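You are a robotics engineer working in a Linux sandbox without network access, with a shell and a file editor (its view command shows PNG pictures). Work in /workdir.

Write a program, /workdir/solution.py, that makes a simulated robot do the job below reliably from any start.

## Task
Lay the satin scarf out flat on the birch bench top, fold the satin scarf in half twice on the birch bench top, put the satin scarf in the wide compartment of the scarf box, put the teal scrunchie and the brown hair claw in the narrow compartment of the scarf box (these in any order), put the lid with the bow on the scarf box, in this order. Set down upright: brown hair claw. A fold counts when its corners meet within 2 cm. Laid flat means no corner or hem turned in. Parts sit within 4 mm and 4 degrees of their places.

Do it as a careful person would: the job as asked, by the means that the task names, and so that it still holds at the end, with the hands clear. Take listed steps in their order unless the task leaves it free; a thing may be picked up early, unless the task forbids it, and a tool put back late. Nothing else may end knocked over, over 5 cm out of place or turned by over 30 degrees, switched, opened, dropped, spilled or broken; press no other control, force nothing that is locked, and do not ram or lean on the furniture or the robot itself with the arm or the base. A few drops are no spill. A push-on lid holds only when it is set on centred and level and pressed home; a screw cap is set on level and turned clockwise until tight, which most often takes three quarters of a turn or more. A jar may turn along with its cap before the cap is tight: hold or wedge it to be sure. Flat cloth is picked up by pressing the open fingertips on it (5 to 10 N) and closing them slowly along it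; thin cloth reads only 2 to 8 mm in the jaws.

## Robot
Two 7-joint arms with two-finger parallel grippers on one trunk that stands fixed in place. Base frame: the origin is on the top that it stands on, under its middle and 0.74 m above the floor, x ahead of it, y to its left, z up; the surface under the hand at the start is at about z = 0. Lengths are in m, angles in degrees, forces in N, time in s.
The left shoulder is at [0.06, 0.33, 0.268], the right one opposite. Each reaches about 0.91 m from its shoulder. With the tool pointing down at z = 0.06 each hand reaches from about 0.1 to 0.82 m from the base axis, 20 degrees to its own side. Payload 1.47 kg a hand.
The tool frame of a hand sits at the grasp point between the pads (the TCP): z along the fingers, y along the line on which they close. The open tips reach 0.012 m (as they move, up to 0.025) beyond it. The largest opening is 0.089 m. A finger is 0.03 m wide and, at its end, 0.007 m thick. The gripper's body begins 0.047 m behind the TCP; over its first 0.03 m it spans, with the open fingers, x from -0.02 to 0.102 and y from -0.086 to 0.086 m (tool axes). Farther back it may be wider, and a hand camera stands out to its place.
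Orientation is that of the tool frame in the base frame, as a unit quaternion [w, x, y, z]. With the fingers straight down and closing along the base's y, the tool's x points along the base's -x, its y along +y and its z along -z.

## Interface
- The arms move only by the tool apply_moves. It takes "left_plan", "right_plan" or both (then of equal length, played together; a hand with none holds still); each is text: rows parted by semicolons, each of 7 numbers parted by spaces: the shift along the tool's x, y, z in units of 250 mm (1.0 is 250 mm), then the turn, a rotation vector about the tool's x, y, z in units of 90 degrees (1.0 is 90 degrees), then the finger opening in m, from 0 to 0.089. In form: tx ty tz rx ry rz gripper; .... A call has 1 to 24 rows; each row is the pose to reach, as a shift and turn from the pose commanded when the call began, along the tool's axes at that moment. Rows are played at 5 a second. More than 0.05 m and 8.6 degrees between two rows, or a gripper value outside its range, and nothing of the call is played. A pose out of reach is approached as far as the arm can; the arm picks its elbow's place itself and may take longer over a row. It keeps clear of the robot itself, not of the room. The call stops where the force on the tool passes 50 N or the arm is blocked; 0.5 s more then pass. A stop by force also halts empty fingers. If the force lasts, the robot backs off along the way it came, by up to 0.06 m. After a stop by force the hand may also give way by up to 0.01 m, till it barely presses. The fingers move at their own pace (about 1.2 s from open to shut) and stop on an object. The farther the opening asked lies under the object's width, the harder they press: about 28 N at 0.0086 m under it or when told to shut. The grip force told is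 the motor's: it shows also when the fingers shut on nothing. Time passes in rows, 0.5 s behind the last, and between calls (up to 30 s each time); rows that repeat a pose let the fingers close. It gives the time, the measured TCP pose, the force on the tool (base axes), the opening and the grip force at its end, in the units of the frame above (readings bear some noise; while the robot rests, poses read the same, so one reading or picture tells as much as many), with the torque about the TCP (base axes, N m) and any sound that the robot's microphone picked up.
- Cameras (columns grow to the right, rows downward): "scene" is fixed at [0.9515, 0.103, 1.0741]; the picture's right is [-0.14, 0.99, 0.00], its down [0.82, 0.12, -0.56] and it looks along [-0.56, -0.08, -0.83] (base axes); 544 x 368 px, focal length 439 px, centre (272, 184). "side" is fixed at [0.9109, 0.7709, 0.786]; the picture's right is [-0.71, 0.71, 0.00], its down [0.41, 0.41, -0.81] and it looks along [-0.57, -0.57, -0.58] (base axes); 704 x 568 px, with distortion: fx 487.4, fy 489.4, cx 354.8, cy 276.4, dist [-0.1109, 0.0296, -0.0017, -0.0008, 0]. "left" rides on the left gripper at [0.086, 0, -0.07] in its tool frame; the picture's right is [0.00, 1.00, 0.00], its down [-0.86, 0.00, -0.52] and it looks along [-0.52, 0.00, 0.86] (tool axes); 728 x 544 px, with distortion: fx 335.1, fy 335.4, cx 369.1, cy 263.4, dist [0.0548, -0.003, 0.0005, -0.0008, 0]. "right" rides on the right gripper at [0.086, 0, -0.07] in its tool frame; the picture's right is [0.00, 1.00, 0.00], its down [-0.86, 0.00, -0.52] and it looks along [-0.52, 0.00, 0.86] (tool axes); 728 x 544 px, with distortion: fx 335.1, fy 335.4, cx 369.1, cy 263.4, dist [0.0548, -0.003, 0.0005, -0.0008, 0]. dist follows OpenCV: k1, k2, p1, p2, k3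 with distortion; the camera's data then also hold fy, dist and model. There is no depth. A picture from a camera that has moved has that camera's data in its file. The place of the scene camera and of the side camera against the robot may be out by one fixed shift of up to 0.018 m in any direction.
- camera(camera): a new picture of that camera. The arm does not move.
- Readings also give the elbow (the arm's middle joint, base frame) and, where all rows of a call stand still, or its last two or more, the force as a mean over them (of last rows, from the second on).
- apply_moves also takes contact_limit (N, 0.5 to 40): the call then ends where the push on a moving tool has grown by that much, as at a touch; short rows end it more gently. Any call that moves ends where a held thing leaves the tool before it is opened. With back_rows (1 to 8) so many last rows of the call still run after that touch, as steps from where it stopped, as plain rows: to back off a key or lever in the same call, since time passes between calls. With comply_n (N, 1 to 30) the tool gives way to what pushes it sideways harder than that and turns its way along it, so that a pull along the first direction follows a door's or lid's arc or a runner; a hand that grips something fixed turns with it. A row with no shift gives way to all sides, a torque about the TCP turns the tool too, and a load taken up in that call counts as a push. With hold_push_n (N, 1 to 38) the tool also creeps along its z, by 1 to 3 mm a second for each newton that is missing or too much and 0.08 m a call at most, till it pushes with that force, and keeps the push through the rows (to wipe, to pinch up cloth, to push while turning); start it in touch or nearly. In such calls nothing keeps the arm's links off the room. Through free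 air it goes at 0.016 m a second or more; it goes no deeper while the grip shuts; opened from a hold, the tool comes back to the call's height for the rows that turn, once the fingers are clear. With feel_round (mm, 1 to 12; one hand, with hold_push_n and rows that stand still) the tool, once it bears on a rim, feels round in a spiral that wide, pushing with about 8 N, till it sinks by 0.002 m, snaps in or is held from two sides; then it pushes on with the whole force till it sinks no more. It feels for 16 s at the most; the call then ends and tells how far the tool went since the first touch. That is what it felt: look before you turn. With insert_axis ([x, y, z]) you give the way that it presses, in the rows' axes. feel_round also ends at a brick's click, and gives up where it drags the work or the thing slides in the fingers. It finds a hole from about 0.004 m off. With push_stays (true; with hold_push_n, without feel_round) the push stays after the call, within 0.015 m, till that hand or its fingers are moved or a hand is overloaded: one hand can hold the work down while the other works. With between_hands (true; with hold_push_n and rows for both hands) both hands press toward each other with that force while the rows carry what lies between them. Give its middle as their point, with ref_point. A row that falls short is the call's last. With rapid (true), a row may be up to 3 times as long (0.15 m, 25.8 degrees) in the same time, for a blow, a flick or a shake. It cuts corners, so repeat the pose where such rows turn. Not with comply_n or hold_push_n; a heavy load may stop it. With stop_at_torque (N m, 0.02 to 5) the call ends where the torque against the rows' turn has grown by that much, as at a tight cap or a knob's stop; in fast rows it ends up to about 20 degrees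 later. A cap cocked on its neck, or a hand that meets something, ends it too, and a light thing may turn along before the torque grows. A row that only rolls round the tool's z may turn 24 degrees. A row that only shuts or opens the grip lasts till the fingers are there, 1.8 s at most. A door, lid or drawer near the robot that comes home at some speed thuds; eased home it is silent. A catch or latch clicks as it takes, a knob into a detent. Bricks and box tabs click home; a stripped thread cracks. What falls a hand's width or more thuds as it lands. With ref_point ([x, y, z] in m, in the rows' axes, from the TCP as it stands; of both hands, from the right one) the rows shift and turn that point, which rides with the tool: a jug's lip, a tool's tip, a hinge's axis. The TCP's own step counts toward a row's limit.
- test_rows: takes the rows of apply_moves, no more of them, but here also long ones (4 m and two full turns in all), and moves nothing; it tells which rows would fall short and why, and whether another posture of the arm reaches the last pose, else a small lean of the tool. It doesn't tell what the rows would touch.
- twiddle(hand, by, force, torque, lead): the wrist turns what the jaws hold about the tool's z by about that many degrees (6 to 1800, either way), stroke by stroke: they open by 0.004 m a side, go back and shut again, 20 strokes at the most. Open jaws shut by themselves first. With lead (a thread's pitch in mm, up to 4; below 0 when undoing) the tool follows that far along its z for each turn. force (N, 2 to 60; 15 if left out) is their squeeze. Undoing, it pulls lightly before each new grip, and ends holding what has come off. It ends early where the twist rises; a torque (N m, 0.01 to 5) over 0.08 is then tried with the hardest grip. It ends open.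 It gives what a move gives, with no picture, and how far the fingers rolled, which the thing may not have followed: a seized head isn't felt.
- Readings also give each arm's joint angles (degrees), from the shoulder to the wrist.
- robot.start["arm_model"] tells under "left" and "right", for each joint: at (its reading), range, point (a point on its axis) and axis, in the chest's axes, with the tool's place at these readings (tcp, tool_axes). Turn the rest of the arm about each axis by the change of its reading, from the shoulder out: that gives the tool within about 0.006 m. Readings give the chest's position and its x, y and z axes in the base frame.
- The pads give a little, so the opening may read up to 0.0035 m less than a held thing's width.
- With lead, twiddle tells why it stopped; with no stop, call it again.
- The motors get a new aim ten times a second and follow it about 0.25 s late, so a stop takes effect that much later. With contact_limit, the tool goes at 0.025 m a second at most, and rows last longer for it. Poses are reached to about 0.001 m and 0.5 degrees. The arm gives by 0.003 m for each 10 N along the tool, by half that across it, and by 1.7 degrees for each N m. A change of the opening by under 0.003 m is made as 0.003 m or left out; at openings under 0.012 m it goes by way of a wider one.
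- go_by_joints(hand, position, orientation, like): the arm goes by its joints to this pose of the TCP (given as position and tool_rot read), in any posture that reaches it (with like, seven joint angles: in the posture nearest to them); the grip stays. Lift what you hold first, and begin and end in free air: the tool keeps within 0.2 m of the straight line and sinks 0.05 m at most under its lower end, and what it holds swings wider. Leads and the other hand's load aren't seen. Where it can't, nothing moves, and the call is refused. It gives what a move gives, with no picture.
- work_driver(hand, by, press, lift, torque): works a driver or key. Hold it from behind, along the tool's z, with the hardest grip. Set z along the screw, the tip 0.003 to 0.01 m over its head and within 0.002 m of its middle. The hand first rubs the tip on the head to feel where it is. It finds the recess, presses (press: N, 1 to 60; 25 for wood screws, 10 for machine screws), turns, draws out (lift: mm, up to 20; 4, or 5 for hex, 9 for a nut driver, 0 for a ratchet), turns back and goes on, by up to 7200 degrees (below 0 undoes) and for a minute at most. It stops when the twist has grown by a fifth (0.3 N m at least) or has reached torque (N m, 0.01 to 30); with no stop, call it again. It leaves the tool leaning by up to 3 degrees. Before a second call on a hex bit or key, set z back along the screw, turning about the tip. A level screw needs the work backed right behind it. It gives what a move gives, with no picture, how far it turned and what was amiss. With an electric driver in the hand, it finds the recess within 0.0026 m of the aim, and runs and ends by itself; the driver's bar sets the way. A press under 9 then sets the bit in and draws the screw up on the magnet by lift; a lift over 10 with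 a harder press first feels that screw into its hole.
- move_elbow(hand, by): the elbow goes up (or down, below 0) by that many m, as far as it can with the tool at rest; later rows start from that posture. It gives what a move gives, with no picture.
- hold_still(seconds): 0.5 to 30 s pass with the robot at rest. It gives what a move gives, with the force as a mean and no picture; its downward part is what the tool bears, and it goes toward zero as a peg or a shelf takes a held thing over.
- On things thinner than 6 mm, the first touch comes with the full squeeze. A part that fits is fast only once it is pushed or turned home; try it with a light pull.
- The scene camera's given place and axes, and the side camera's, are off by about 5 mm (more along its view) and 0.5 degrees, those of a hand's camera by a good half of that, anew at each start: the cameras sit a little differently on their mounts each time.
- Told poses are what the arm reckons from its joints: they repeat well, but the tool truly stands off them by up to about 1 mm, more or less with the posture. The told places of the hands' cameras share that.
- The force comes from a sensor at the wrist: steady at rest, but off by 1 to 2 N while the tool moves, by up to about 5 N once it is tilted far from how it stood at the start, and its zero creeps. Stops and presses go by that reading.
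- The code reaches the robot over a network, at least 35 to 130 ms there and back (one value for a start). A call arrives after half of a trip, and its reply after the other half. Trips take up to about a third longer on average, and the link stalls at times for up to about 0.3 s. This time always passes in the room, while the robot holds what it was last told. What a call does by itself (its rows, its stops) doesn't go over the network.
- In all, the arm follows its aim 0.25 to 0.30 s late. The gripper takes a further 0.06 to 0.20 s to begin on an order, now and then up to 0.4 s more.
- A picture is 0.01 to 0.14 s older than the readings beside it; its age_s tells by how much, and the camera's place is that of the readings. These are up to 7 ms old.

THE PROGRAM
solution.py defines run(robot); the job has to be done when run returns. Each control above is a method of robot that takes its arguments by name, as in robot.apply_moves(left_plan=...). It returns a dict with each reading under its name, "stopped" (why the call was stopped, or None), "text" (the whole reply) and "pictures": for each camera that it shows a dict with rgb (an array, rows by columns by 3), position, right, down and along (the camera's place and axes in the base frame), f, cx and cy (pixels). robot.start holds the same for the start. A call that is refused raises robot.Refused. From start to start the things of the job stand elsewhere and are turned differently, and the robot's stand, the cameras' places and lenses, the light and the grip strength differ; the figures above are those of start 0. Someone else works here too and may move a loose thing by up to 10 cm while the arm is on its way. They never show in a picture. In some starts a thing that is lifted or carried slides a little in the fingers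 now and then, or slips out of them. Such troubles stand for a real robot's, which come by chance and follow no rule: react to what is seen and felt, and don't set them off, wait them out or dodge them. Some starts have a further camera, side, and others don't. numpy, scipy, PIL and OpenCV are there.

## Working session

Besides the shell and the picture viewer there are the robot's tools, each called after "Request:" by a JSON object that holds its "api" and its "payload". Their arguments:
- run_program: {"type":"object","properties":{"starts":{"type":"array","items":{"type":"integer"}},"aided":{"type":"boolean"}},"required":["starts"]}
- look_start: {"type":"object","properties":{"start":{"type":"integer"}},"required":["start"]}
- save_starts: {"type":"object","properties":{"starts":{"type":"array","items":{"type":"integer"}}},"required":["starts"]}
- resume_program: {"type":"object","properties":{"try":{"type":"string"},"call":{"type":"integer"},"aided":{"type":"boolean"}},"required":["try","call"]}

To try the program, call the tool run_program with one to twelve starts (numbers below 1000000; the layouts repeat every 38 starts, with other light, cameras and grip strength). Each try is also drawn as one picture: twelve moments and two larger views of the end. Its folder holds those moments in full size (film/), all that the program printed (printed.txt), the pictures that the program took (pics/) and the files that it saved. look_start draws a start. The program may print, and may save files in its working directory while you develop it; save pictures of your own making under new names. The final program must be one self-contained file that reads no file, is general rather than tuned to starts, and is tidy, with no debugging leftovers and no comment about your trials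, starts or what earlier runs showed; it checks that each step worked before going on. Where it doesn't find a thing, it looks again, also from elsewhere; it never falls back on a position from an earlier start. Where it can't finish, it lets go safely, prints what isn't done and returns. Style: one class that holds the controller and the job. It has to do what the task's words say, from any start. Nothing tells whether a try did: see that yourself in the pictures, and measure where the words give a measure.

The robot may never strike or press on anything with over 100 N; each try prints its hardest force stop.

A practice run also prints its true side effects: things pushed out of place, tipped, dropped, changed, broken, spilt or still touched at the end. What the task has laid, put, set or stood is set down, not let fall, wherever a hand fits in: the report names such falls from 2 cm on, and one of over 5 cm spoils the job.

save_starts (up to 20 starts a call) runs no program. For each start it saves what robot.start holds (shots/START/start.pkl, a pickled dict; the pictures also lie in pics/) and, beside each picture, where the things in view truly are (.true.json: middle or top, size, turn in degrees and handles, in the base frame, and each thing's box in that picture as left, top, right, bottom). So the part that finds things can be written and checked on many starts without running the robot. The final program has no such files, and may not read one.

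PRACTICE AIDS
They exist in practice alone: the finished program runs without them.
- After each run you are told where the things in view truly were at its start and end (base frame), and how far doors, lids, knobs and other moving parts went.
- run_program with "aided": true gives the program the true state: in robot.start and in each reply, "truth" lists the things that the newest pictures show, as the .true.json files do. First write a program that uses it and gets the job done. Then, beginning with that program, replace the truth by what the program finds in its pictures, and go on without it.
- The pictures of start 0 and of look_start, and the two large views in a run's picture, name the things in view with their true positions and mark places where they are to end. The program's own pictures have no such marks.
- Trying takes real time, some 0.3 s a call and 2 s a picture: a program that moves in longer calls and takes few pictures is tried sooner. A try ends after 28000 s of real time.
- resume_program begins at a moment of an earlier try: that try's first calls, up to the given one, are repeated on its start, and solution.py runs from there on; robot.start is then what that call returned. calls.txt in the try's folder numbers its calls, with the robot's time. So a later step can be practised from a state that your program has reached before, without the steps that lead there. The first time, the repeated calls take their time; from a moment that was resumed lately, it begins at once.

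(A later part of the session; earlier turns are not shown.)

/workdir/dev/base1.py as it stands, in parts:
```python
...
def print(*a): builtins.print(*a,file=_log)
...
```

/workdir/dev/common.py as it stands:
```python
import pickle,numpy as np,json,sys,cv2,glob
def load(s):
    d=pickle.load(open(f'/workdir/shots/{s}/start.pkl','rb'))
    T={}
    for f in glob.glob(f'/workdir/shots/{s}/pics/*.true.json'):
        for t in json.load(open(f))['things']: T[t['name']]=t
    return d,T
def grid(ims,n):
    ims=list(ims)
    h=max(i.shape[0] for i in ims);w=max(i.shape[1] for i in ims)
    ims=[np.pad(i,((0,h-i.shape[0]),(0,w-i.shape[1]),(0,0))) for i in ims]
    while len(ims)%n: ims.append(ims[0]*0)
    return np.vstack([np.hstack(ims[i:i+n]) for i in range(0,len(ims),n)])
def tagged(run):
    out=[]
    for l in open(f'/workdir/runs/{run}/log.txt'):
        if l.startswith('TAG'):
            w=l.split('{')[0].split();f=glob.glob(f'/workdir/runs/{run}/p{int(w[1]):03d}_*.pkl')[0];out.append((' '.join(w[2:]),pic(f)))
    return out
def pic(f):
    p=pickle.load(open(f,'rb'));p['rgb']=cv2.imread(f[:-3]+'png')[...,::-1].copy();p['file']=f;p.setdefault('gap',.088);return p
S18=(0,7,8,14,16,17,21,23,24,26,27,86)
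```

Request:
{"api": "run_program", "payload": {"starts": [1000,1003,1006,1009,1012,1015,1018,1021,1024,1027,1030,1033], "aided": false}}

```text
start 1000: the program ran to its end; ended at 404 s after 269 calls; force stops 0; side effects: none; picture: runs/034_start1000/film.png
truly, at the start (base frame, m): satin scarf middle [0.449, 0.099, 0.022], its own corners [[0.434, 0.038, 0.0], [0.546, 0.081, 0.0], [0.511, 0.182, 0.0], [0.274, 0.141, 0.0]], 26% lying open; birch bench top top [0.288, 0.164, 0.0], turned 45.0 degrees; wide compartment of the scarf box top [0.632, 0.236, 0.004], turned 59.0 degrees; teal scrunchie middle [0.419, 0.3, 0.014], its own corners [[0.414, 0.273, 0.015], [0.448, 0.3, 0.013], [0.415, 0.328, 0.013], [0.393, 0.288, 0.014]], 71% lying open; narrow compartment of the scarf box top [0.755, 0.162, 0.004], turned 59.0 degrees; brown hair claw middle [0.47, 0.367, 0.019], turned 61.0 degrees; scarf box middle [0.664, 0.217, 0.021], turned 59.0 degrees; scarf box lid middle [0.26, -0.194, 0.021], turned -129.0 degrees; small dish middle [0.444, 0.334, 0.005], turned 53.0 degrees
truly, at the end (base frame, m): satin scarf middle [0.617, 0.225, 0.008], its own corners [[0.642, 0.114, 0.006], [0.634, 0.116, 0.018], [0.635, 0.111, 0.025], [0.64, 0.108, 0.004]], 25% lying open; birch bench top top [0.288, 0.164, 0.0], turned 45.0 degrees; wide compartment of the scarf box top [0.619, 0.245, 0.004], turned 58.0 degrees; teal scrunchie middle [0.716, 0.128, 0.013], its own corners [[0.725, 0.102, 0.015], [0.741, 0.142, 0.013], [0.699, 0.151, 0.013], [0.7, 0.105, 0.014]], 70% lying open; narrow compartment of the scarf box top [0.74, 0.168, 0.004], turned 58.0 degrees; brown hair claw middle [0.763, 0.208, 0.019], turned 148.0 degrees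; scarf box middle [0.65, 0.225, 0.021], turned 58.0 degrees; scarf box lid middle [0.651, 0.224, 0.049], turned -123.0 degrees; small dish middle [0.444, 0.334, 0.005], turned 53.0 degrees
Done: the folded scarf, the scrunchie and the hair claw are in the box, and the lid is on.

start 1003: the program ran to its end; ended at 424 s after 258 calls; force stops 0; side effects: none; picture: runs/034_start1003/film.png
truly, at the start (base frame, m): satin scarf middle [0.432, -0.074, 0.019], its own corners [[0.488, -0.088, 0.0], [0.487, 0.016, 0.001], [0.311, -0.068, 0.0], [0.426, -0.213, 0.0]], 36% lying open; birch bench top top [0.238, -0.03, 0.0], turned 90.0 degrees; wide compartment of the scarf box top [0.446, 0.242, 0.004], turned 91.0 degrees; teal scrunchie middle [0.236, 0.225, 0.014], its own corners [[0.225, 0.251, 0.015], [0.211, 0.209, 0.013], [0.254, 0.203, 0.013], [0.251, 0.249, 0.014]], 73% lying open; narrow compartment of the scarf box top [0.59, 0.244, 0.004], turned 91.0 degrees; brown hair claw middle [0.229, 0.141, 0.019], turned -87.0 degrees; scarf box middle [0.483, 0.243, 0.021], turned 91.0 degrees; scarf box lid middle [0.469, -0.389, 0.021], turned 85.0 degrees; small dish middle [0.232, 0.183, 0.005], turned -95.0 degrees
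truly, at the end (base frame, m): satin scarf middle [0.442, 0.23, 0.008], its own corners [[0.513, 0.145, 0.009], [0.524, 0.151, 0.014], [0.524, 0.145, 0.018], [0.52, 0.145, 0.012]], 26% lying open; birch bench top top [0.238, -0.03, 0.0], turned 90.0 degrees; wide compartment of the scarf box top [0.441, 0.249, 0.004], turned 91.0 degrees; teal scrunchie middle [0.583, 0.204, 0.013], its own corners [[0.56, 0.221, 0.015], [0.569, 0.179, 0.013], [0.61, 0.196, 0.013], [0.583, 0.233, 0.014]], 70% lying open; narrow compartment of the scarf box top [0.585, 0.25, 0.004], turned 91.0 degrees; brown hair claw middle [0.583, 0.297, 0.019], turned 1.0 degrees; scarf box middle [0.478, 0.249, 0.021], turned 91.0 degrees; scarf box lid middle [0.479, 0.249, 0.049], turned 90.0 degrees; red scrunchie middle [0.24, -0.464, 0.014], its own corners [[0.263, -0.48, 0.014], [0.26, -0.444, 0.013], [0.216, -0.447, 0.013], [0.217, -0.48, 0.014]], 71% lying open; pink hair claw middle [0.24, -0.546, 0.019], turned 90.0 degrees; order tray middle [0.195, -0.505, 0.006], turned 90.0 degrees; ribbon reel middle [0.15, -0.464, 0.015], turned 90.0 degrees; hair pin tin middle [0.15, -0.546, 0.014], turned 90.0 degrees; small dish middle [0.232, 0.183, 0.005], turned -95.0 degrees
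Done: the folded scarf, the scrunchie and the hair claw are in the box, and the lid is on.

start 1006: the program ran to its end; ended at 741 s after 449 calls; force stops 1, the hardest at 50 N; side effects: none; picture: runs/034_start1006/film.png
truly, at the start (base frame, m): satin scarf middle [0.357, 0.028, 0.021], its own corners [[0.419, -0.055, 0.0], [0.436, 0.081, 0.0], [0.275, 0.072, 0.0], [0.185, -0.021, 0.004]], 27% lying open; birch bench top top [0.238, -0.03, 0.0], turned 90.0 degrees; wide compartment of the scarf box top [0.512, 0.232, 0.004], turned -94.0 degrees; teal scrunchie middle [0.209, 0.261, 0.014], its own corners [[0.186, 0.278, 0.015], [0.195, 0.235, 0.013], [0.235, 0.252, 0.013], [0.209, 0.29, 0.014]], 72% lying open; narrow compartment of the scarf box top [0.369, 0.241, 0.004], turned -94.0 degrees; brown hair claw middle [0.246, 0.186, 0.019], turned -56.0 degrees; scarf box middle [0.475, 0.234, 0.021], turned -94.0 degrees; scarf box lid middle [0.47, -0.458, 0.021], turned -158.0 degrees; small dish middle [0.227, 0.223, 0.005], turned -64.0 degrees
truly, at the end (base frame, m): satin scarf middle [0.497, 0.219, 0.007], its own corners [[0.579, 0.133, 0.006], [0.582, 0.128, 0.005], [0.578, 0.129, 0.004], [0.484, 0.236, 0.004]], 26% lying open; birch bench top top [0.238, -0.03, 0.0], turned 90.0 degrees; wide compartment of the scarf box top [0.508, 0.23, 0.004], turned -94.0 degrees; teal scrunchie middle [0.368, 0.287, 0.014], its own corners [[0.34, 0.293, 0.014], [0.366, 0.258, 0.013], [0.396, 0.289, 0.013], [0.356, 0.313, 0.014]], 71% lying open; narrow compartment of the scarf box top [0.365, 0.239, 0.004], turned -94.0 degrees; brown hair claw middle [0.364, 0.192, 0.019], turned -4.0 degrees; scarf box middle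 [0.471, 0.232, 0.021], turned -94.0 degrees; scarf box lid middle [0.472, 0.233, 0.049], turned -94.0 degrees; red scrunchie middle [0.24, -0.464, 0.014], its own corners [[0.263, -0.48, 0.014], [0.26, -0.444, 0.013], [0.216, -0.447, 0.013], [0.217, -0.48, 0.014]], 71% lying open; pink hair claw middle [0.24, -0.546, 0.019], turned 90.0 degrees; order tray middle [0.195, -0.505, 0.006], turned 90.0 degrees; ribbon reel middle [0.15, -0.464, 0.015], turned 90.0 degrees; hair pin tin middle [0.15, -0.546, 0.014], turned 90.0 degrees; small dish middle [0.227, 0.223, 0.005], turned -64.0 degrees
Done: the folded scarf, the scrunchie and the hair claw are in the box, and the lid is on.

start 1009: the program ran to its end; ended at 404 s after 258 calls; force stops 0; side effects: none; picture: runs/034_start1009/film.png
truly, at the start (base frame, m): satin scarf middle [0.448, 0.045, 0.018], its own corners [[0.423, -0.044, 0.0], [0.549, 0.004, 0.0], [0.408, 0.153, 0.0], [0.317, 0.027, 0.003]], 31% lying open; birch bench top top [0.288, 0.164, 0.0], turned 45.0 degrees; wide compartment of the scarf box top [0.646, 0.245, 0.004], turned 49.0 degrees; teal scrunchie middle [0.459, 0.38, 0.014], its own corners [[0.438, 0.361, 0.015], [0.482, 0.361, 0.013], [0.473, 0.404, 0.013], [0.43, 0.385, 0.014]], 71% lying open; narrow compartment of the scarf box top [0.754, 0.15, 0.004], turned 49.0 degrees; brown hair claw middle [0.54, 0.402, 0.019], turned 23.0 degrees; scarf box middle [0.674, 0.22, 0.021], turned 49.0 degrees; scarf box lid middle [0.231, -0.158, 0.021], turned 137.0 degrees; small dish middle [0.499, 0.391, 0.005], turned 15.0 degrees
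truly, at the end (base frame, m): satin scarf middle [0.668, 0.246, 0.008], its own corners [[0.782, 0.248, 0.004], [0.781, 0.257, 0.02], [0.775, 0.239, 0.033], [0.784, 0.262, 0.009]], 24% lying open; birch bench top top [0.288, 0.164, 0.0], turned 45.0 degrees; wide compartment of the scarf box top [0.648, 0.254, 0.004], turned 49.0 degrees; teal scrunchie middle [0.725, 0.126, 0.013], its own corners [[0.711, 0.102, 0.015], [0.753, 0.115, 0.013], [0.731, 0.153, 0.013], [0.696, 0.123, 0.014]], 71% lying open; narrow compartment of the scarf box top [0.756, 0.159, 0.004], turned 49.0 degrees; brown hair claw middle [0.786, 0.194, 0.019], turned -41.0 degrees; scarf box middle [0.676, 0.229, 0.021], turned 49.0 degrees; scarf box lid middle [0.675, 0.228, 0.049], turned 49.0 degrees; small dish middle [0.499, 0.391, 0.005], turned 15.0 degrees
truly, parts that move: right window handle turns from 0 (shut) to 90 (open) degrees: 0 at the start, 0 to 0 on the way, 0 at the end
Not quite done: the corners of the scarf have slid over 2 cm apart in the box.
Done: the folded scarf, the scrunchie and the hair claw are in the box, and the lid is on.

start 1012: the program ran to its end; ended at 494 s after 270 calls; force stops 0; side effects: none; picture: runs/034_start1012/film.png
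truly, at the start (base frame, m): satin scarf middle [0.264, 0.105, 0.019], its own corners [[0.277, 0.03, 0.0], [0.371, 0.112, 0.0], [0.22, 0.18, 0.0], [0.085, 0.043, 0.0]], 36% lying open; birch bench top top [0.217, 0.235, 0.0], turned 45.0 degrees; wide compartment of the scarf box top [0.613, 0.327, 0.004], turned 40.0 degrees; teal scrunchie middle [0.388, 0.446, 0.014], its own corners [[0.371, 0.424, 0.015], [0.414, 0.432, 0.013], [0.398, 0.473, 0.013], [0.359, 0.447, 0.014]], 70% lying open; narrow compartment of the scarf box top [0.706, 0.218, 0.004], turned 40.0 degrees; brown hair claw middle [0.464, 0.482, 0.019], turned 33.0 degrees; scarf box middle [0.637, 0.299, 0.021], turned 40.0 degrees; scarf box lid middle [0.18, -0.121, 0.021], turned -39.0 degrees; small dish middle [0.426, 0.464, 0.005], turned 25.0 degrees
truly, at the end (base frame, m): satin scarf middle [0.348, 0.035, 0.001], its own corners [[0.362, 0.277, 0.0], [0.516, 0.027, 0.0], [0.342, -0.199, 0.0], [0.107, 0.045, 0.004]], 96% lying open; birch bench top top [0.217, 0.235, 0.0], turned 45.0 degrees; wide compartment of the scarf box top [0.549, 0.308, 0.004], turned 58.0 degrees; teal scrunchie middle [0.388, 0.446, 0.014], its own corners [[0.371, 0.424, 0.015], [0.414, 0.432, 0.013], [0.398, 0.473, 0.013], [0.359, 0.447, 0.014]], 70% lying open; narrow compartment of the scarf box top [0.671, 0.232, 0.004], turned 58.0 degrees; brown hair claw middle [0.464, 0.482, 0.019], turned 33.0 degrees; scarf box middle [0.581, 0.289, 0.021], turned 58.0 degrees; scarf box lid middle [0.7, 0.6, 0.021], turned -90.0 degrees; small dish middle [0.426, 0.464, 0.005], turned 25.0 degrees
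truly, parts that move: teal postal box right lid wing turns from 90 (shut) to 0 (open) degrees: 0 at the start, 0 to 0 on the way, 0 at the end; teal postal box right front ear turns from 90 (shut) to 0 (open) degrees: -0 at the start, -0 to -0 on the way, -0 at the end; teal postal box right side turns from 90 (shut) to 0 (open) degrees: 0 at the start, 0 to 0 on the way, 0 at the end; teal postal box right back ear turns from 90 (shut) to 0 (open) degrees: 0 at the start, 0 to 0 on the way, 0 at the end
Not done (the scarf does not lie flat): lay out, fold and box the scarf; put the hair claw in the box; put the scrunchie in the box; put the lid on

start 1015: the program ran to its end; ended at 411 s after 247 calls; force stops 1, the hardest at 50 N; side effects: none; picture: runs/034_start1015/film.png
truly, at the start (base frame, m): satin scarf middle [0.367, -0.106, 0.017], its own corners [[0.437, -0.137, 0.0], [0.477, -0.033, 0.0], [0.238, -0.069, 0.0], [0.257, -0.214, 0.0]], 40% lying open; birch bench top top [0.238, -0.03, 0.0], turned 90.0 degrees; wide compartment of the scarf box top [0.435, 0.28, 0.004], turned 98.0 degrees; teal scrunchie middle [0.198, 0.23, 0.014], its own corners [[0.201, 0.202, 0.015], [0.226, 0.238, 0.013], [0.186, 0.255, 0.013], [0.177, 0.21, 0.014]], 72% lying open; narrow compartment of the scarf box top [0.577, 0.299, 0.004], turned 98.0 degrees; brown hair claw middle [0.226, 0.309, 0.019], turned 78.0 degrees; scarf box middle [0.472, 0.285, 0.021], turned 98.0 degrees; scarf box lid middle [0.476, -0.423, 0.021], turned -16.0 degrees; small dish middle [0.212, 0.27, 0.005], turned 70.0 degrees
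truly, at the end (base frame, m): satin scarf middle [0.446, 0.261, 0.008], its own corners [[0.529, 0.191, 0.007], [0.528, 0.191, 0.004], [0.539, 0.198, 0.021], [0.527, 0.191, 0.039]], 25% lying open; birch bench top top [0.238, -0.03, 0.0], turned 90.0 degrees; wide compartment of the scarf box top [0.433, 0.283, 0.004], turned 98.0 degrees; teal scrunchie middle [0.582, 0.258, 0.013], its own corners [[0.602, 0.239, 0.015], [0.599, 0.282, 0.013], [0.557, 0.27, 0.013], [0.578, 0.23, 0.014]], 71% lying open; narrow compartment of the scarf box top [0.575, 0.303, 0.004], turned 98.0 degrees; brown hair claw middle [0.57, 0.349, 0.019], turned 8.0 degrees; scarf box middle [0.469, 0.288, 0.021], turned 98.0 degrees; scarf box lid middle [0.47, 0.289, 0.049], turned -83.0 degrees; red scrunchie middle [0.24, -0.464, 0.014], its own corners [[0.263, -0.48, 0.014], [0.26, -0.444, 0.013], [0.216, -0.446, 0.013], [0.217, -0.48, 0.014]], 71% lying open; pink hair claw middle [0.24, -0.546, 0.019], turned 90.0 degrees; order tray middle [0.195, -0.505, 0.006], turned 90.0 degrees; ribbon reel middle [0.15, -0.464, 0.015], turned 90.0 degrees; hair pin tin middle [0.15, -0.546, 0.014], turned 90.0 degrees; small dish middle [0.212, 0.27, 0.005], turned 70.0 degrees
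truly, parts that move: teal postal box right side turns from 90 (shut) to 0 (open) degrees: 0 at the start, 0 to 0 on the way, 0 at the end
Done: the folded scarf, the scrunchie and the hair claw are in the box, and the lid is on.

start 1018: the program ran to its end; ended at 449 s after 263 calls; force stops 0; side effects: none; picture: runs/034_start1018/film.png
truly, at the start (base frame, m): satin scarf middle [0.445, -0.058, 0.021], its own corners [[0.482, -0.09, 0.0], [0.453, 0.022, 0.002], [0.322, -0.027, 0.0], [0.408, -0.215, 0.0]], 32% lying open; birch bench top top [0.238, -0.03, 0.0], turned 90.0 degrees; wide compartment of the scarf box top [0.542, 0.165, 0.004], turned -176.0 degrees; teal scrunchie middle [0.262, 0.214, 0.014], its own corners [[0.274, 0.24, 0.015], [0.234, 0.222, 0.013], [0.259, 0.186, 0.013], [0.291, 0.22, 0.014]], 71% lying open; narrow compartment of the scarf box top [0.533, 0.308, 0.004], turned -176.0 degrees; brown hair claw middle [0.197, 0.162, 0.019], turned -133.0 degrees; scarf box middle [0.539, 0.202, 0.021], turned -176.0 degrees; scarf box lid middle [0.473, -0.343, 0.021], turned 96.0 degrees; small dish middle [0.23, 0.188, 0.005], turned -141.0 degrees
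truly, at the end (base frame, m): satin scarf middle [0.542, 0.149, 0.008], its own corners [[0.617, 0.072, 0.024], [0.609, 0.069, 0.041], [0.613, 0.069, 0.033], [0.604, 0.068, 0.004]], 25% lying open; birch bench top top [0.238, -0.03, 0.0], turned 90.0 degrees; wide compartment of the scarf box top [0.536, 0.169, 0.004], turned -176.0 degrees; teal scrunchie middle [0.574, 0.315, 0.013], its own corners [[0.601, 0.317, 0.015], [0.567, 0.343, 0.013], [0.548, 0.304, 0.013], [0.592, 0.293, 0.014]], 70% lying open; narrow compartment of the scarf box top [0.527, 0.312, 0.004], turned -176.0 degrees; brown hair claw middle [0.48, 0.31, 0.019], turned -87.0 degrees; scarf box middle [0.534, 0.206, 0.021], turned -176.0 degrees; scarf box lid middle [0.535, 0.206, 0.049], turned 4.0 degrees; red scrunchie middle [0.24, -0.464, 0.014], its own corners [[0.263, -0.48, 0.014], [0.26, -0.444, 0.013], [0.216, -0.446, 0.013], [0.217, -0.48, 0.014]], 71% lying open; pink hair claw middle [0.24, -0.546, 0.019], turned 90.0 degrees; order tray middle [0.195, -0.505, 0.006], turned 90.0 degrees; ribbon reel middle [0.15, -0.464, 0.015], turned 90.0 degrees; hair pin tin middle [0.15, -0.546, 0.014], turned 90.0 degrees; small dish middle [0.23, 0.188, 0.005], turned -141.0 degrees
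truly, parts that move: teal postal box inner wall turns from 90 (shut) to 0 (open) degrees: 0 at the start, 0 to 0 on the way, 0 at the end; teal postal box wall top turns from 90 (shut) to 0 (open) degrees: -0 at the start, -0 to -0 on the way, -0 at the end; teal postal box right front ear turns from 90 (shut) to 0 (open) degrees: -0 at the start, -0 to -0 on the way, -0 at the end; teal postal box front wall turns from 90 (shut) to 0 (open) degrees: -0 at the start, -0 to -0 on the way, -0 at the end; teal postal box right side turns from 90 (shut) to 0 (open) degrees: 0 at the start, 0 to 0 on the way, 0 at the end; teal postal box right back ear turns from 90 (shut) to 0 (open) degrees: 0 at the start, 0 to 0 on the way, 0 at the end
Done: the folded scarf, the scrunchie and the hair claw are in the box, and the lid is on.

start 1021: the program ran to its end; ended at 507 s after 295 calls; force stops 0; side effects: none; picture: runs/034_start1021/film.png
truly, at the start (base frame, m): satin scarf middle [0.368, -0.034, 0.02], its own corners [[0.447, -0.109, 0.004], [0.451, 0.038, 0.002], [0.287, 0.076, 0.005], [0.227, -0.144, 0.002]], 29% lying open; birch bench top top [0.238, -0.03, 0.0], turned 90.0 degrees; wide compartment of the scarf box top [0.437, 0.196, 0.004], turned 97.0 degrees; teal scrunchie middle [0.222, 0.25, 0.014], its own corners [[0.238, 0.226, 0.015], [0.244, 0.27, 0.013], [0.2, 0.267, 0.013], [0.213, 0.222, 0.014]], 71% lying open; narrow compartment of the scarf box top [0.58, 0.214, 0.004], turned 97.0 degrees; brown hair claw middle [0.212, 0.333, 0.019], turned 105.0 degrees; scarf box middle [0.474, 0.201, 0.021], turned 97.0 degrees; scarf box lid middle [0.477, -0.386, 0.021], turned -79.0 degrees; small dish middle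 [0.217, 0.291, 0.005], turned 97.0 degrees
truly, at the end (base frame, m): satin scarf middle [0.465, -0.165, 0.001], its own corners [[0.286, 0.005, 0.0], [0.629, 0.01, 0.006], [0.598, -0.268, 0.0], [0.302, -0.339, 0.0]], 93% lying open; birch bench top top [0.238, -0.03, 0.0], turned 90.0 degrees; wide compartment of the scarf box top [0.437, 0.196, 0.004], turned 97.0 degrees; teal scrunchie middle [0.222, 0.25, 0.014], its own corners [[0.238, 0.226, 0.015], [0.244, 0.27, 0.013], [0.2, 0.267, 0.013], [0.213, 0.222, 0.014]], 71% lying open; narrow compartment of the scarf box top [0.58, 0.214, 0.004], turned 97.0 degrees; brown hair claw middle [0.212, 0.333, 0.019], turned 105.0 degrees; scarf box middle [0.474, 0.201, 0.021], turned 97.0 degrees; scarf box lid middle [0.46, -0.499, 0.021], turned -90.0 degrees; red scrunchie middle [0.24, -0.464, 0.014], its own corners [[0.263, -0.48, 0.014], [0.26, -0.444, 0.013], [0.216, -0.447, 0.013], [0.217, -0.48, 0.014]], 71% lying open; pink hair claw middle [0.24, -0.546, 0.019], turned 90.0 degrees; order tray middle [0.195, -0.505, 0.006], turned 90.0 degrees; ribbon reel middle [0.15, -0.464, 0.015], turned 90.0 degrees; hair pin tin middle [0.15, -0.546, 0.014], turned 90.0 degrees; small dish middle [0.217, 0.291, 0.005], turned 97.0 degrees
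Not done (the scarf does not lie flat): lay out, fold and box the scarf; put the hair claw in the box; put the scrunchie in the box; put the lid on

start 1024: the program ran to its end; ended at 503 s after 306 calls; force stops 4, the hardest at 74 N; side effects: none; picture: runs/034_start1024/film.png
truly, at the start (base frame, m): satin scarf middle [0.4, 0.087, 0.02], its own corners [[0.367, 0.005, 0.0], [0.487, 0.094, 0.003], [0.461, 0.242, 0.004], [0.225, 0.118, 0.0]], 36% lying open; birch bench top top [0.288, 0.164, 0.0], turned 45.0 degrees; wide compartment of the scarf box top [0.607, 0.156, 0.004], turned 37.0 degrees; teal scrunchie middle [0.513, 0.346, 0.014], its own corners [[0.537, 0.331, 0.015], [0.524, 0.373, 0.013], [0.486, 0.353, 0.013], [0.515, 0.317, 0.014]], 72% lying open; narrow compartment of the scarf box top [0.694, 0.042, 0.004], turned 37.0 degrees; brown hair claw middle [0.469, 0.418, 0.019], turned 129.0 degrees; scarf box middle [0.629, 0.127, 0.021], turned 37.0 degrees; scarf box lid middle [0.253, -0.151, 0.021], turned 41.0 degrees; right window handle middle [0.182, 0.717, 0.607], turned to 0.0 degrees (shut 0.0, open 90.0); small dish middle [0.491, 0.382, 0.005], turned 121.0 degrees
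truly, at the end (base frame, m): satin scarf middle [0.264, -0.232, 0.003], its own corners [[0.268, -0.35, 0.001], [0.264, -0.35, 0.011], [0.278, -0.34, 0.014], [0.27, -0.351, 0.0]], 25% lying open; birch bench top top [0.288, 0.164, 0.0], turned 45.0 degrees; wide compartment of the scarf box top [0.609, 0.161, 0.004], turned 36.0 degrees; teal scrunchie middle [0.513, 0.346, 0.014], its own corners [[0.537, 0.331, 0.015], [0.524, 0.373, 0.013], [0.486, 0.353, 0.013], [0.515, 0.317, 0.014]], 72% lying open; narrow compartment of the scarf box top [0.693, 0.045, 0.004], turned 36.0 degrees; brown hair claw middle [0.469, 0.418, 0.019], turned 129.0 degrees; scarf box middle [0.631, 0.131, 0.021], turned 36.0 degrees; scarf box lid middle [0.74, 0.439, 0.021], turned 45.0 degrees; small dish middle [0.491, 0.382, 0.005], turned 121.0 degrees
truly, parts that move: right window handle turns from 0 (shut) to 90 (open) degrees: 0 at the start, 0 to 0 on the way, 0 at the end
Not done (the scarf does not lie flat): lay out, fold and box the scarf; put the hair claw in the box; put the scrunchie in the box; put the lid on

start 1027: the program ran to its end; ended at 348 s after 223 calls; force stops 0; side effects: none; picture: runs/034_start1027/film.png
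truly, at the start (base frame, m): satin scarf middle [0.419, -0.043, 0.019], its own corners [[0.454, -0.123, 0.0], [0.501, 0.006, 0.0], [0.373, 0.08, 0.003], [0.281, -0.113, 0.0]], 27% lying open; birch bench top top [0.238, -0.03, 0.0], turned 90.0 degrees; wide compartment of the scarf box top [0.421, 0.249, 0.004], turned 99.0 degrees; teal scrunchie middle [0.223, 0.361, 0.014], its own corners [[0.211, 0.386, 0.015], [0.199, 0.344, 0.013], [0.243, 0.341, 0.013], [0.236, 0.387, 0.014]], 70% lying open; narrow compartment of the scarf box top [0.563, 0.271, 0.004], turned 99.0 degrees; brown hair claw middle [0.223, 0.277, 0.019], turned -82.0 degrees; scarf box middle [0.457, 0.254, 0.021], turned 99.0 degrees; scarf box lid middle [0.469, -0.346, 0.021], turned 2.0 degrees; small dish middle [0.223, 0.319, 0.005], turned -90.0 degrees
truly, at the end (base frame, m): satin scarf middle [0.419, 0.249, 0.007], its own corners [[0.515, 0.184, 0.005], [0.52, 0.192, 0.004], [0.514, 0.189, 0.007], [0.522, 0.183, 0.005]], 26% lying open; birch bench top top [0.238, -0.03, 0.0], turned 90.0 degrees; wide compartment of the scarf box top [0.417, 0.251, 0.004], turned 99.0 degrees; teal scrunchie middle [0.563, 0.227, 0.013], its own corners [[0.548, 0.25, 0.015], [0.542, 0.207, 0.013], [0.585, 0.21, 0.013], [0.573, 0.254, 0.014]], 73% lying open; narrow compartment of the scarf box top [0.559, 0.273, 0.004], turned 99.0 degrees; brown hair claw middle [0.552, 0.319, 0.019], turned -171.0 degrees; scarf box middle [0.453, 0.256, 0.021], turned 99.0 degrees; scarf box lid middle [0.454, 0.257, 0.049], turned -81.0 degrees; red scrunchie middle [0.24, -0.464, 0.014], its own corners [[0.263, -0.48, 0.014], [0.26, -0.444, 0.013], [0.216, -0.447, 0.013], [0.217, -0.48, 0.014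]], 71% lying open; pink hair claw middle [0.24, -0.546, 0.019], turned 90.0 degrees; order tray middle [0.195, -0.505, 0.006], turned 90.0 degrees; small dish middle [0.223, 0.319, 0.005], turned -90.0 degrees; ribbon reel middle [0.15, -0.464, 0.015], turned 90.0 degrees; hair pin tin middle [0.15, -0.546, 0.014], turned 90.0 degrees
Done: the folded scarf, the scrunchie and the hair claw are in the box, and the lid is on.

start 1030: the program ran to its end; ended at 381 s after 238 calls; force stops 1, the hardest at 50 N; side effects: none; picture: runs/034_start1030/film.png
truly, at the start (base frame, m): satin scarf middle [0.415, 0.036, 0.018], its own corners [[0.475, -0.038, 0.0], [0.49, 0.098, 0.0], [0.354, 0.153, 0.001], [0.258, -0.088, 0.0]], 41% lying open; birch bench top top [0.238, -0.03, 0.0], turned 90.0 degrees; wide compartment of the scarf box top [0.441, 0.25, 0.004], turned 81.0 degrees; teal scrunchie middle [0.235, 0.194, 0.014], its own corners [[0.258, 0.178, 0.015], [0.248, 0.221, 0.013], [0.208, 0.202, 0.013], [0.236, 0.165, 0.014]], 71% lying open; narrow compartment of the scarf box top [0.583, 0.228, 0.004], turned 81.0 degrees; brown hair claw middle [0.196, 0.268, 0.019], turned 126.0 degrees; scarf box middle [0.478, 0.244, 0.021], turned 81.0 degrees; scarf box lid middle [0.477, -0.319, 0.021], turned -159.0 degrees; small dish middle [0.215, 0.231, 0.005], turned 118.0 degrees
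truly, at the end (base frame, m): satin scarf middle [0.434, 0.225, 0.008], its own corners [[0.507, 0.131, 0.004], [0.488, 0.136, 0.024], [0.493, 0.133, 0.037], [0.501, 0.131, 0.007]], 25% lying open; birch bench top top [0.238, -0.03, 0.0], turned 90.0 degrees; wide compartment of the scarf box top [0.437, 0.247, 0.004], turned 81.0 degrees; teal scrunchie middle [0.571, 0.179, 0.013], its own corners [[0.599, 0.172, 0.015], [0.573, 0.208, 0.013], [0.543, 0.176, 0.013], [0.583, 0.153, 0.014]], 71% lying open; narrow compartment of the scarf box top [0.579, 0.226, 0.004], turned 81.0 degrees; brown hair claw middle [0.586, 0.271, 0.019], turned 171.0 degrees; scarf box middle [0.473, 0.241, 0.021], turned 81.0 degrees; scarf box lid middle [0.474, 0.242, 0.049], turned -99.0 degrees; red scrunchie middle [0.24, -0.464, 0.014], its own corners [[0.263, -0.48, 0.014], [0.26, -0.444, 0.013], [0.216, -0.447, 0.013], [0.217, -0.48, 0.014]], 71% lying open; pink hair claw middle [0.24, -0.546, 0.019], turned 90.0 degrees; order tray middle [0.195, -0.505, 0.006], turned 90.0 degrees; ribbon reel middle [0.15, -0.464, 0.015], turned 90.0 degrees; hair pin tin middle [0.15, -0.546, 0.014], turned 90.0 degrees; small dish middle [0.215, 0.231, 0.005], turned 118.0 degrees
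Done: the folded scarf, the scrunchie and the hair claw are in the box, and the lid is on.

start 1033: the program ran to its end; ended at 423 s after 251 calls; force stops 0; side effects: none; picture: runs/034_start1033/film.png
truly, at the start (base frame, m): satin scarf middle [0.374, 0.011, 0.019], its own corners [[0.419, -0.051, 0.0], [0.482, 0.057, 0.0], [0.306, 0.172, 0.004], [0.247, -0.104, 0.0]], 39% lying open; birch bench top top [0.238, -0.03, 0.0], turned 90.0 degrees; wide compartment of the scarf box top [0.52, 0.219, 0.004], turned -75.0 degrees; teal scrunchie middle [0.241, 0.217, 0.014], its own corners [[0.261, 0.197, 0.015], [0.258, 0.241, 0.013], [0.216, 0.229, 0.013], [0.237, 0.188, 0.014]], 69% lying open; narrow compartment of the scarf box top [0.381, 0.183, 0.004], turned -75.0 degrees; brown hair claw middle [0.214, 0.296, 0.019], turned 117.0 degrees; scarf box middle [0.484, 0.21, 0.021], turned -75.0 degrees; scarf box lid middle [0.46, -0.308, 0.021], turned -12.0 degrees; small dish middle [0.228, 0.257, 0.005], turned 109.0 degrees
truly, at the end (base frame, m): satin scarf middle [0.52, 0.204, 0.008], its own corners [[0.612, 0.14, 0.005], [0.615, 0.149, 0.021], [0.612, 0.144, 0.033], [0.612, 0.14, 0.007]], 25% lying open; birch bench top top [0.238, -0.03, 0.0], turned 90.0 degrees; wide compartment of the scarf box top [0.514, 0.223, 0.004], turned -76.0 degrees; teal scrunchie middle [0.362, 0.232, 0.013], its own corners [[0.36, 0.204, 0.015], [0.391, 0.235, 0.013], [0.355, 0.258, 0.013], [0.337, 0.216, 0.014]], 69% lying open; narrow compartment of the scarf box top [0.375, 0.187, 0.004], turned -76.0 degrees; brown hair claw middle [0.386, 0.143, 0.019], turned -165.0 degrees; scarf box middle [0.478, 0.214, 0.021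], turned -76.0 degrees; scarf box lid middle [0.48, 0.213, 0.049], turned -76.0 degrees; red scrunchie middle [0.24, -0.464, 0.014], its own corners [[0.263, -0.48, 0.014], [0.26, -0.444, 0.013], [0.216, -0.446, 0.013], [0.217, -0.48, 0.014]], 71% lying open; pink hair claw middle [0.24, -0.546, 0.019], turned 90.0 degrees; order tray middle [0.195, -0.505, 0.006], turned 90.0 degrees; ribbon reel middle [0.15, -0.464, 0.015], turned 90.0 degrees; hair pin tin middle [0.15, -0.546, 0.014], turned 90.0 degrees; small dish middle [0.228, 0.257, 0.005], turned 109.0 degrees
Done: the folded scarf, the scrunchie and the hair claw are in the box, and the lid is on.
```

```bash
cd /workdir/dev; ls ../runs/034_start1000/pics | tail -4; head -c 600 ../runs/034_start1000/pics/$(ls ../runs/034_start1000/pics | grep json | tail -1); echo; sed -n 150,156p ../runs/034_start1000/calls.txt | cut -c1-260; cat > p34.py <<'E'
from common import *
def pics(r):
    out=[]
    for f in sorted(glob.glob(f'/workdir/runs/{r}/pics/*.json')):
        d=json.load(open(f));d['file']=f[:-4]+'png';d['n']=f.split('/')[-1][:3];d['camera']=f.split('_')[-1][:-5];out.append(d)
    return out
E
python3 -c "
from p34 import *
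print([(p['n'],p['camera'][0],round(p['position'][2],2)) for p in pics('034_start1000') if 'position' in p])"
```

```text
298_left.json
298_left.png
307_left.json
307_left.png
{"position": [0.6506, 0.2167, 0.3312], "right": [0.867, -0.4984, 0.0011], "down": [-0.4894, -0.8509, 0.1911], "along": [-0.0943, -0.1662, -0.9816], "f": 335.1, "cx": 369.1, "cy": 263.4, "fy": 335.4, "dist": [0.0548, -0.003, 0.0005, -0.0008, 0], "model": "radial", "age_s": 0.044}
150 233.3 s move_elbow
151 235.7 s apply_moves
152 236.9 s apply_moves
153 237.8 s apply_moves
154 239.2 s apply_moves
155 240.0 s apply_moves
156 242.4 s apply_moves
[('000', 'l', 0.33), ('000', 'r', 0.37), ('000', 's', 0.95), ('000', 's', 0.83), ('001', 's', 0.95), ('003', 'l', 0.52), ('007', 'l', 0.52), ('009', 'r', 0.52), ('012', 'r', 0.52), ('014', 'l', 0.29), ('017', 'l', 0.29), ('020', 'r', 0.29), ('024', 'r', 0.29), ('027', 'l', 0.33), ('029', 'l', 0.19), ('043', 'l', 0.33), ('045', 'r', 0.59), ('068', 'r', 0.59), ('097', 'r', 0.59), ('123', 'l', 0.59), ('127', 'l', 0.18), ('128', 'r', 0.18), ('137', 'l', 0.14), ('138', 'r', 0.14), ('140', 'l', 0.25), ('141', 'r', 0.25), ('149', 'l', 0.59), ('151', 'r', 0.15), ('152', 'l', 0.18), ('163', 'r', 0.11), ('164', 'l', 0.14), ('166', 'r', 0.22), ('167', 'l', 0.26), ('177', 'l', 0.59), ('203', 'l', 0.59), ('205', 'l', 0.22), ('215', 'l', 0.22), ('226', 'l', 0.22), ('236', 'l', 0.22), ('238', 'l', 0.33), ('240', 'l', 0.22), ('242', 'l', 0.19), ('254', 'l', 0.22), ('257', 'l', 0.52), ('259', 'l', 0.52), ('261', 'l', 0.22), ('263', 'l', 0.33), ('265', 'l', 0.22), ('267', 'l', 0.18), ('278', 'l', 0.22), ('280', 'l', 0.52), ('282', 'l', 0.52), ('284', 'l', 0.22), ('286', 'l', 0.33), ('289', 'l', 0.33), ('291', 'l', 0.33), ('293', 'l', 0.19), ('298', 'l', 0.18), ('307', 'l', 0.33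)]
```

```bash
cd /workdir/dev; python3 - <<'E'
from p34 import *
ims=[]
for s in (1000,1003,1006,1009,1015,1018,1027,1030,1033):
    P=pics('034_start%d'%s);z=[round(p['position'][2],2) for p in P];i=max(k for k,v in enumerate(z) if .55<v<.6)+1
    while .2<z[i]<.23:
        im=cv2.resize(cv2.imread(P[i]['file']),(330,247),interpolation=cv2.INTER_AREA);cv2.putText(im,'%d %s'%(s,P[i]['n']),(3,14),0,.5,(0,0,255),2);ims.append(im);i+=1
cv2.imwrite('m.png',grid(ims,6))
ims=[]
for s in (1012,1021,1024,1006):
    for p in pics('034_start%d'%s):
        if .545<p['position'][2]<.6:
            im=cv2.resize(cv2.imread(p['file']),(200,150),interpolation=cv2.INTER_AREA);cv2.putText(im,'%d %s'%(s,p['n']),(3,14),0,.5,(0,0,255),1);ims.append(im)
cv2.imwrite('m2.png',grid(ims,10))
E
```

```text
(no output)
```

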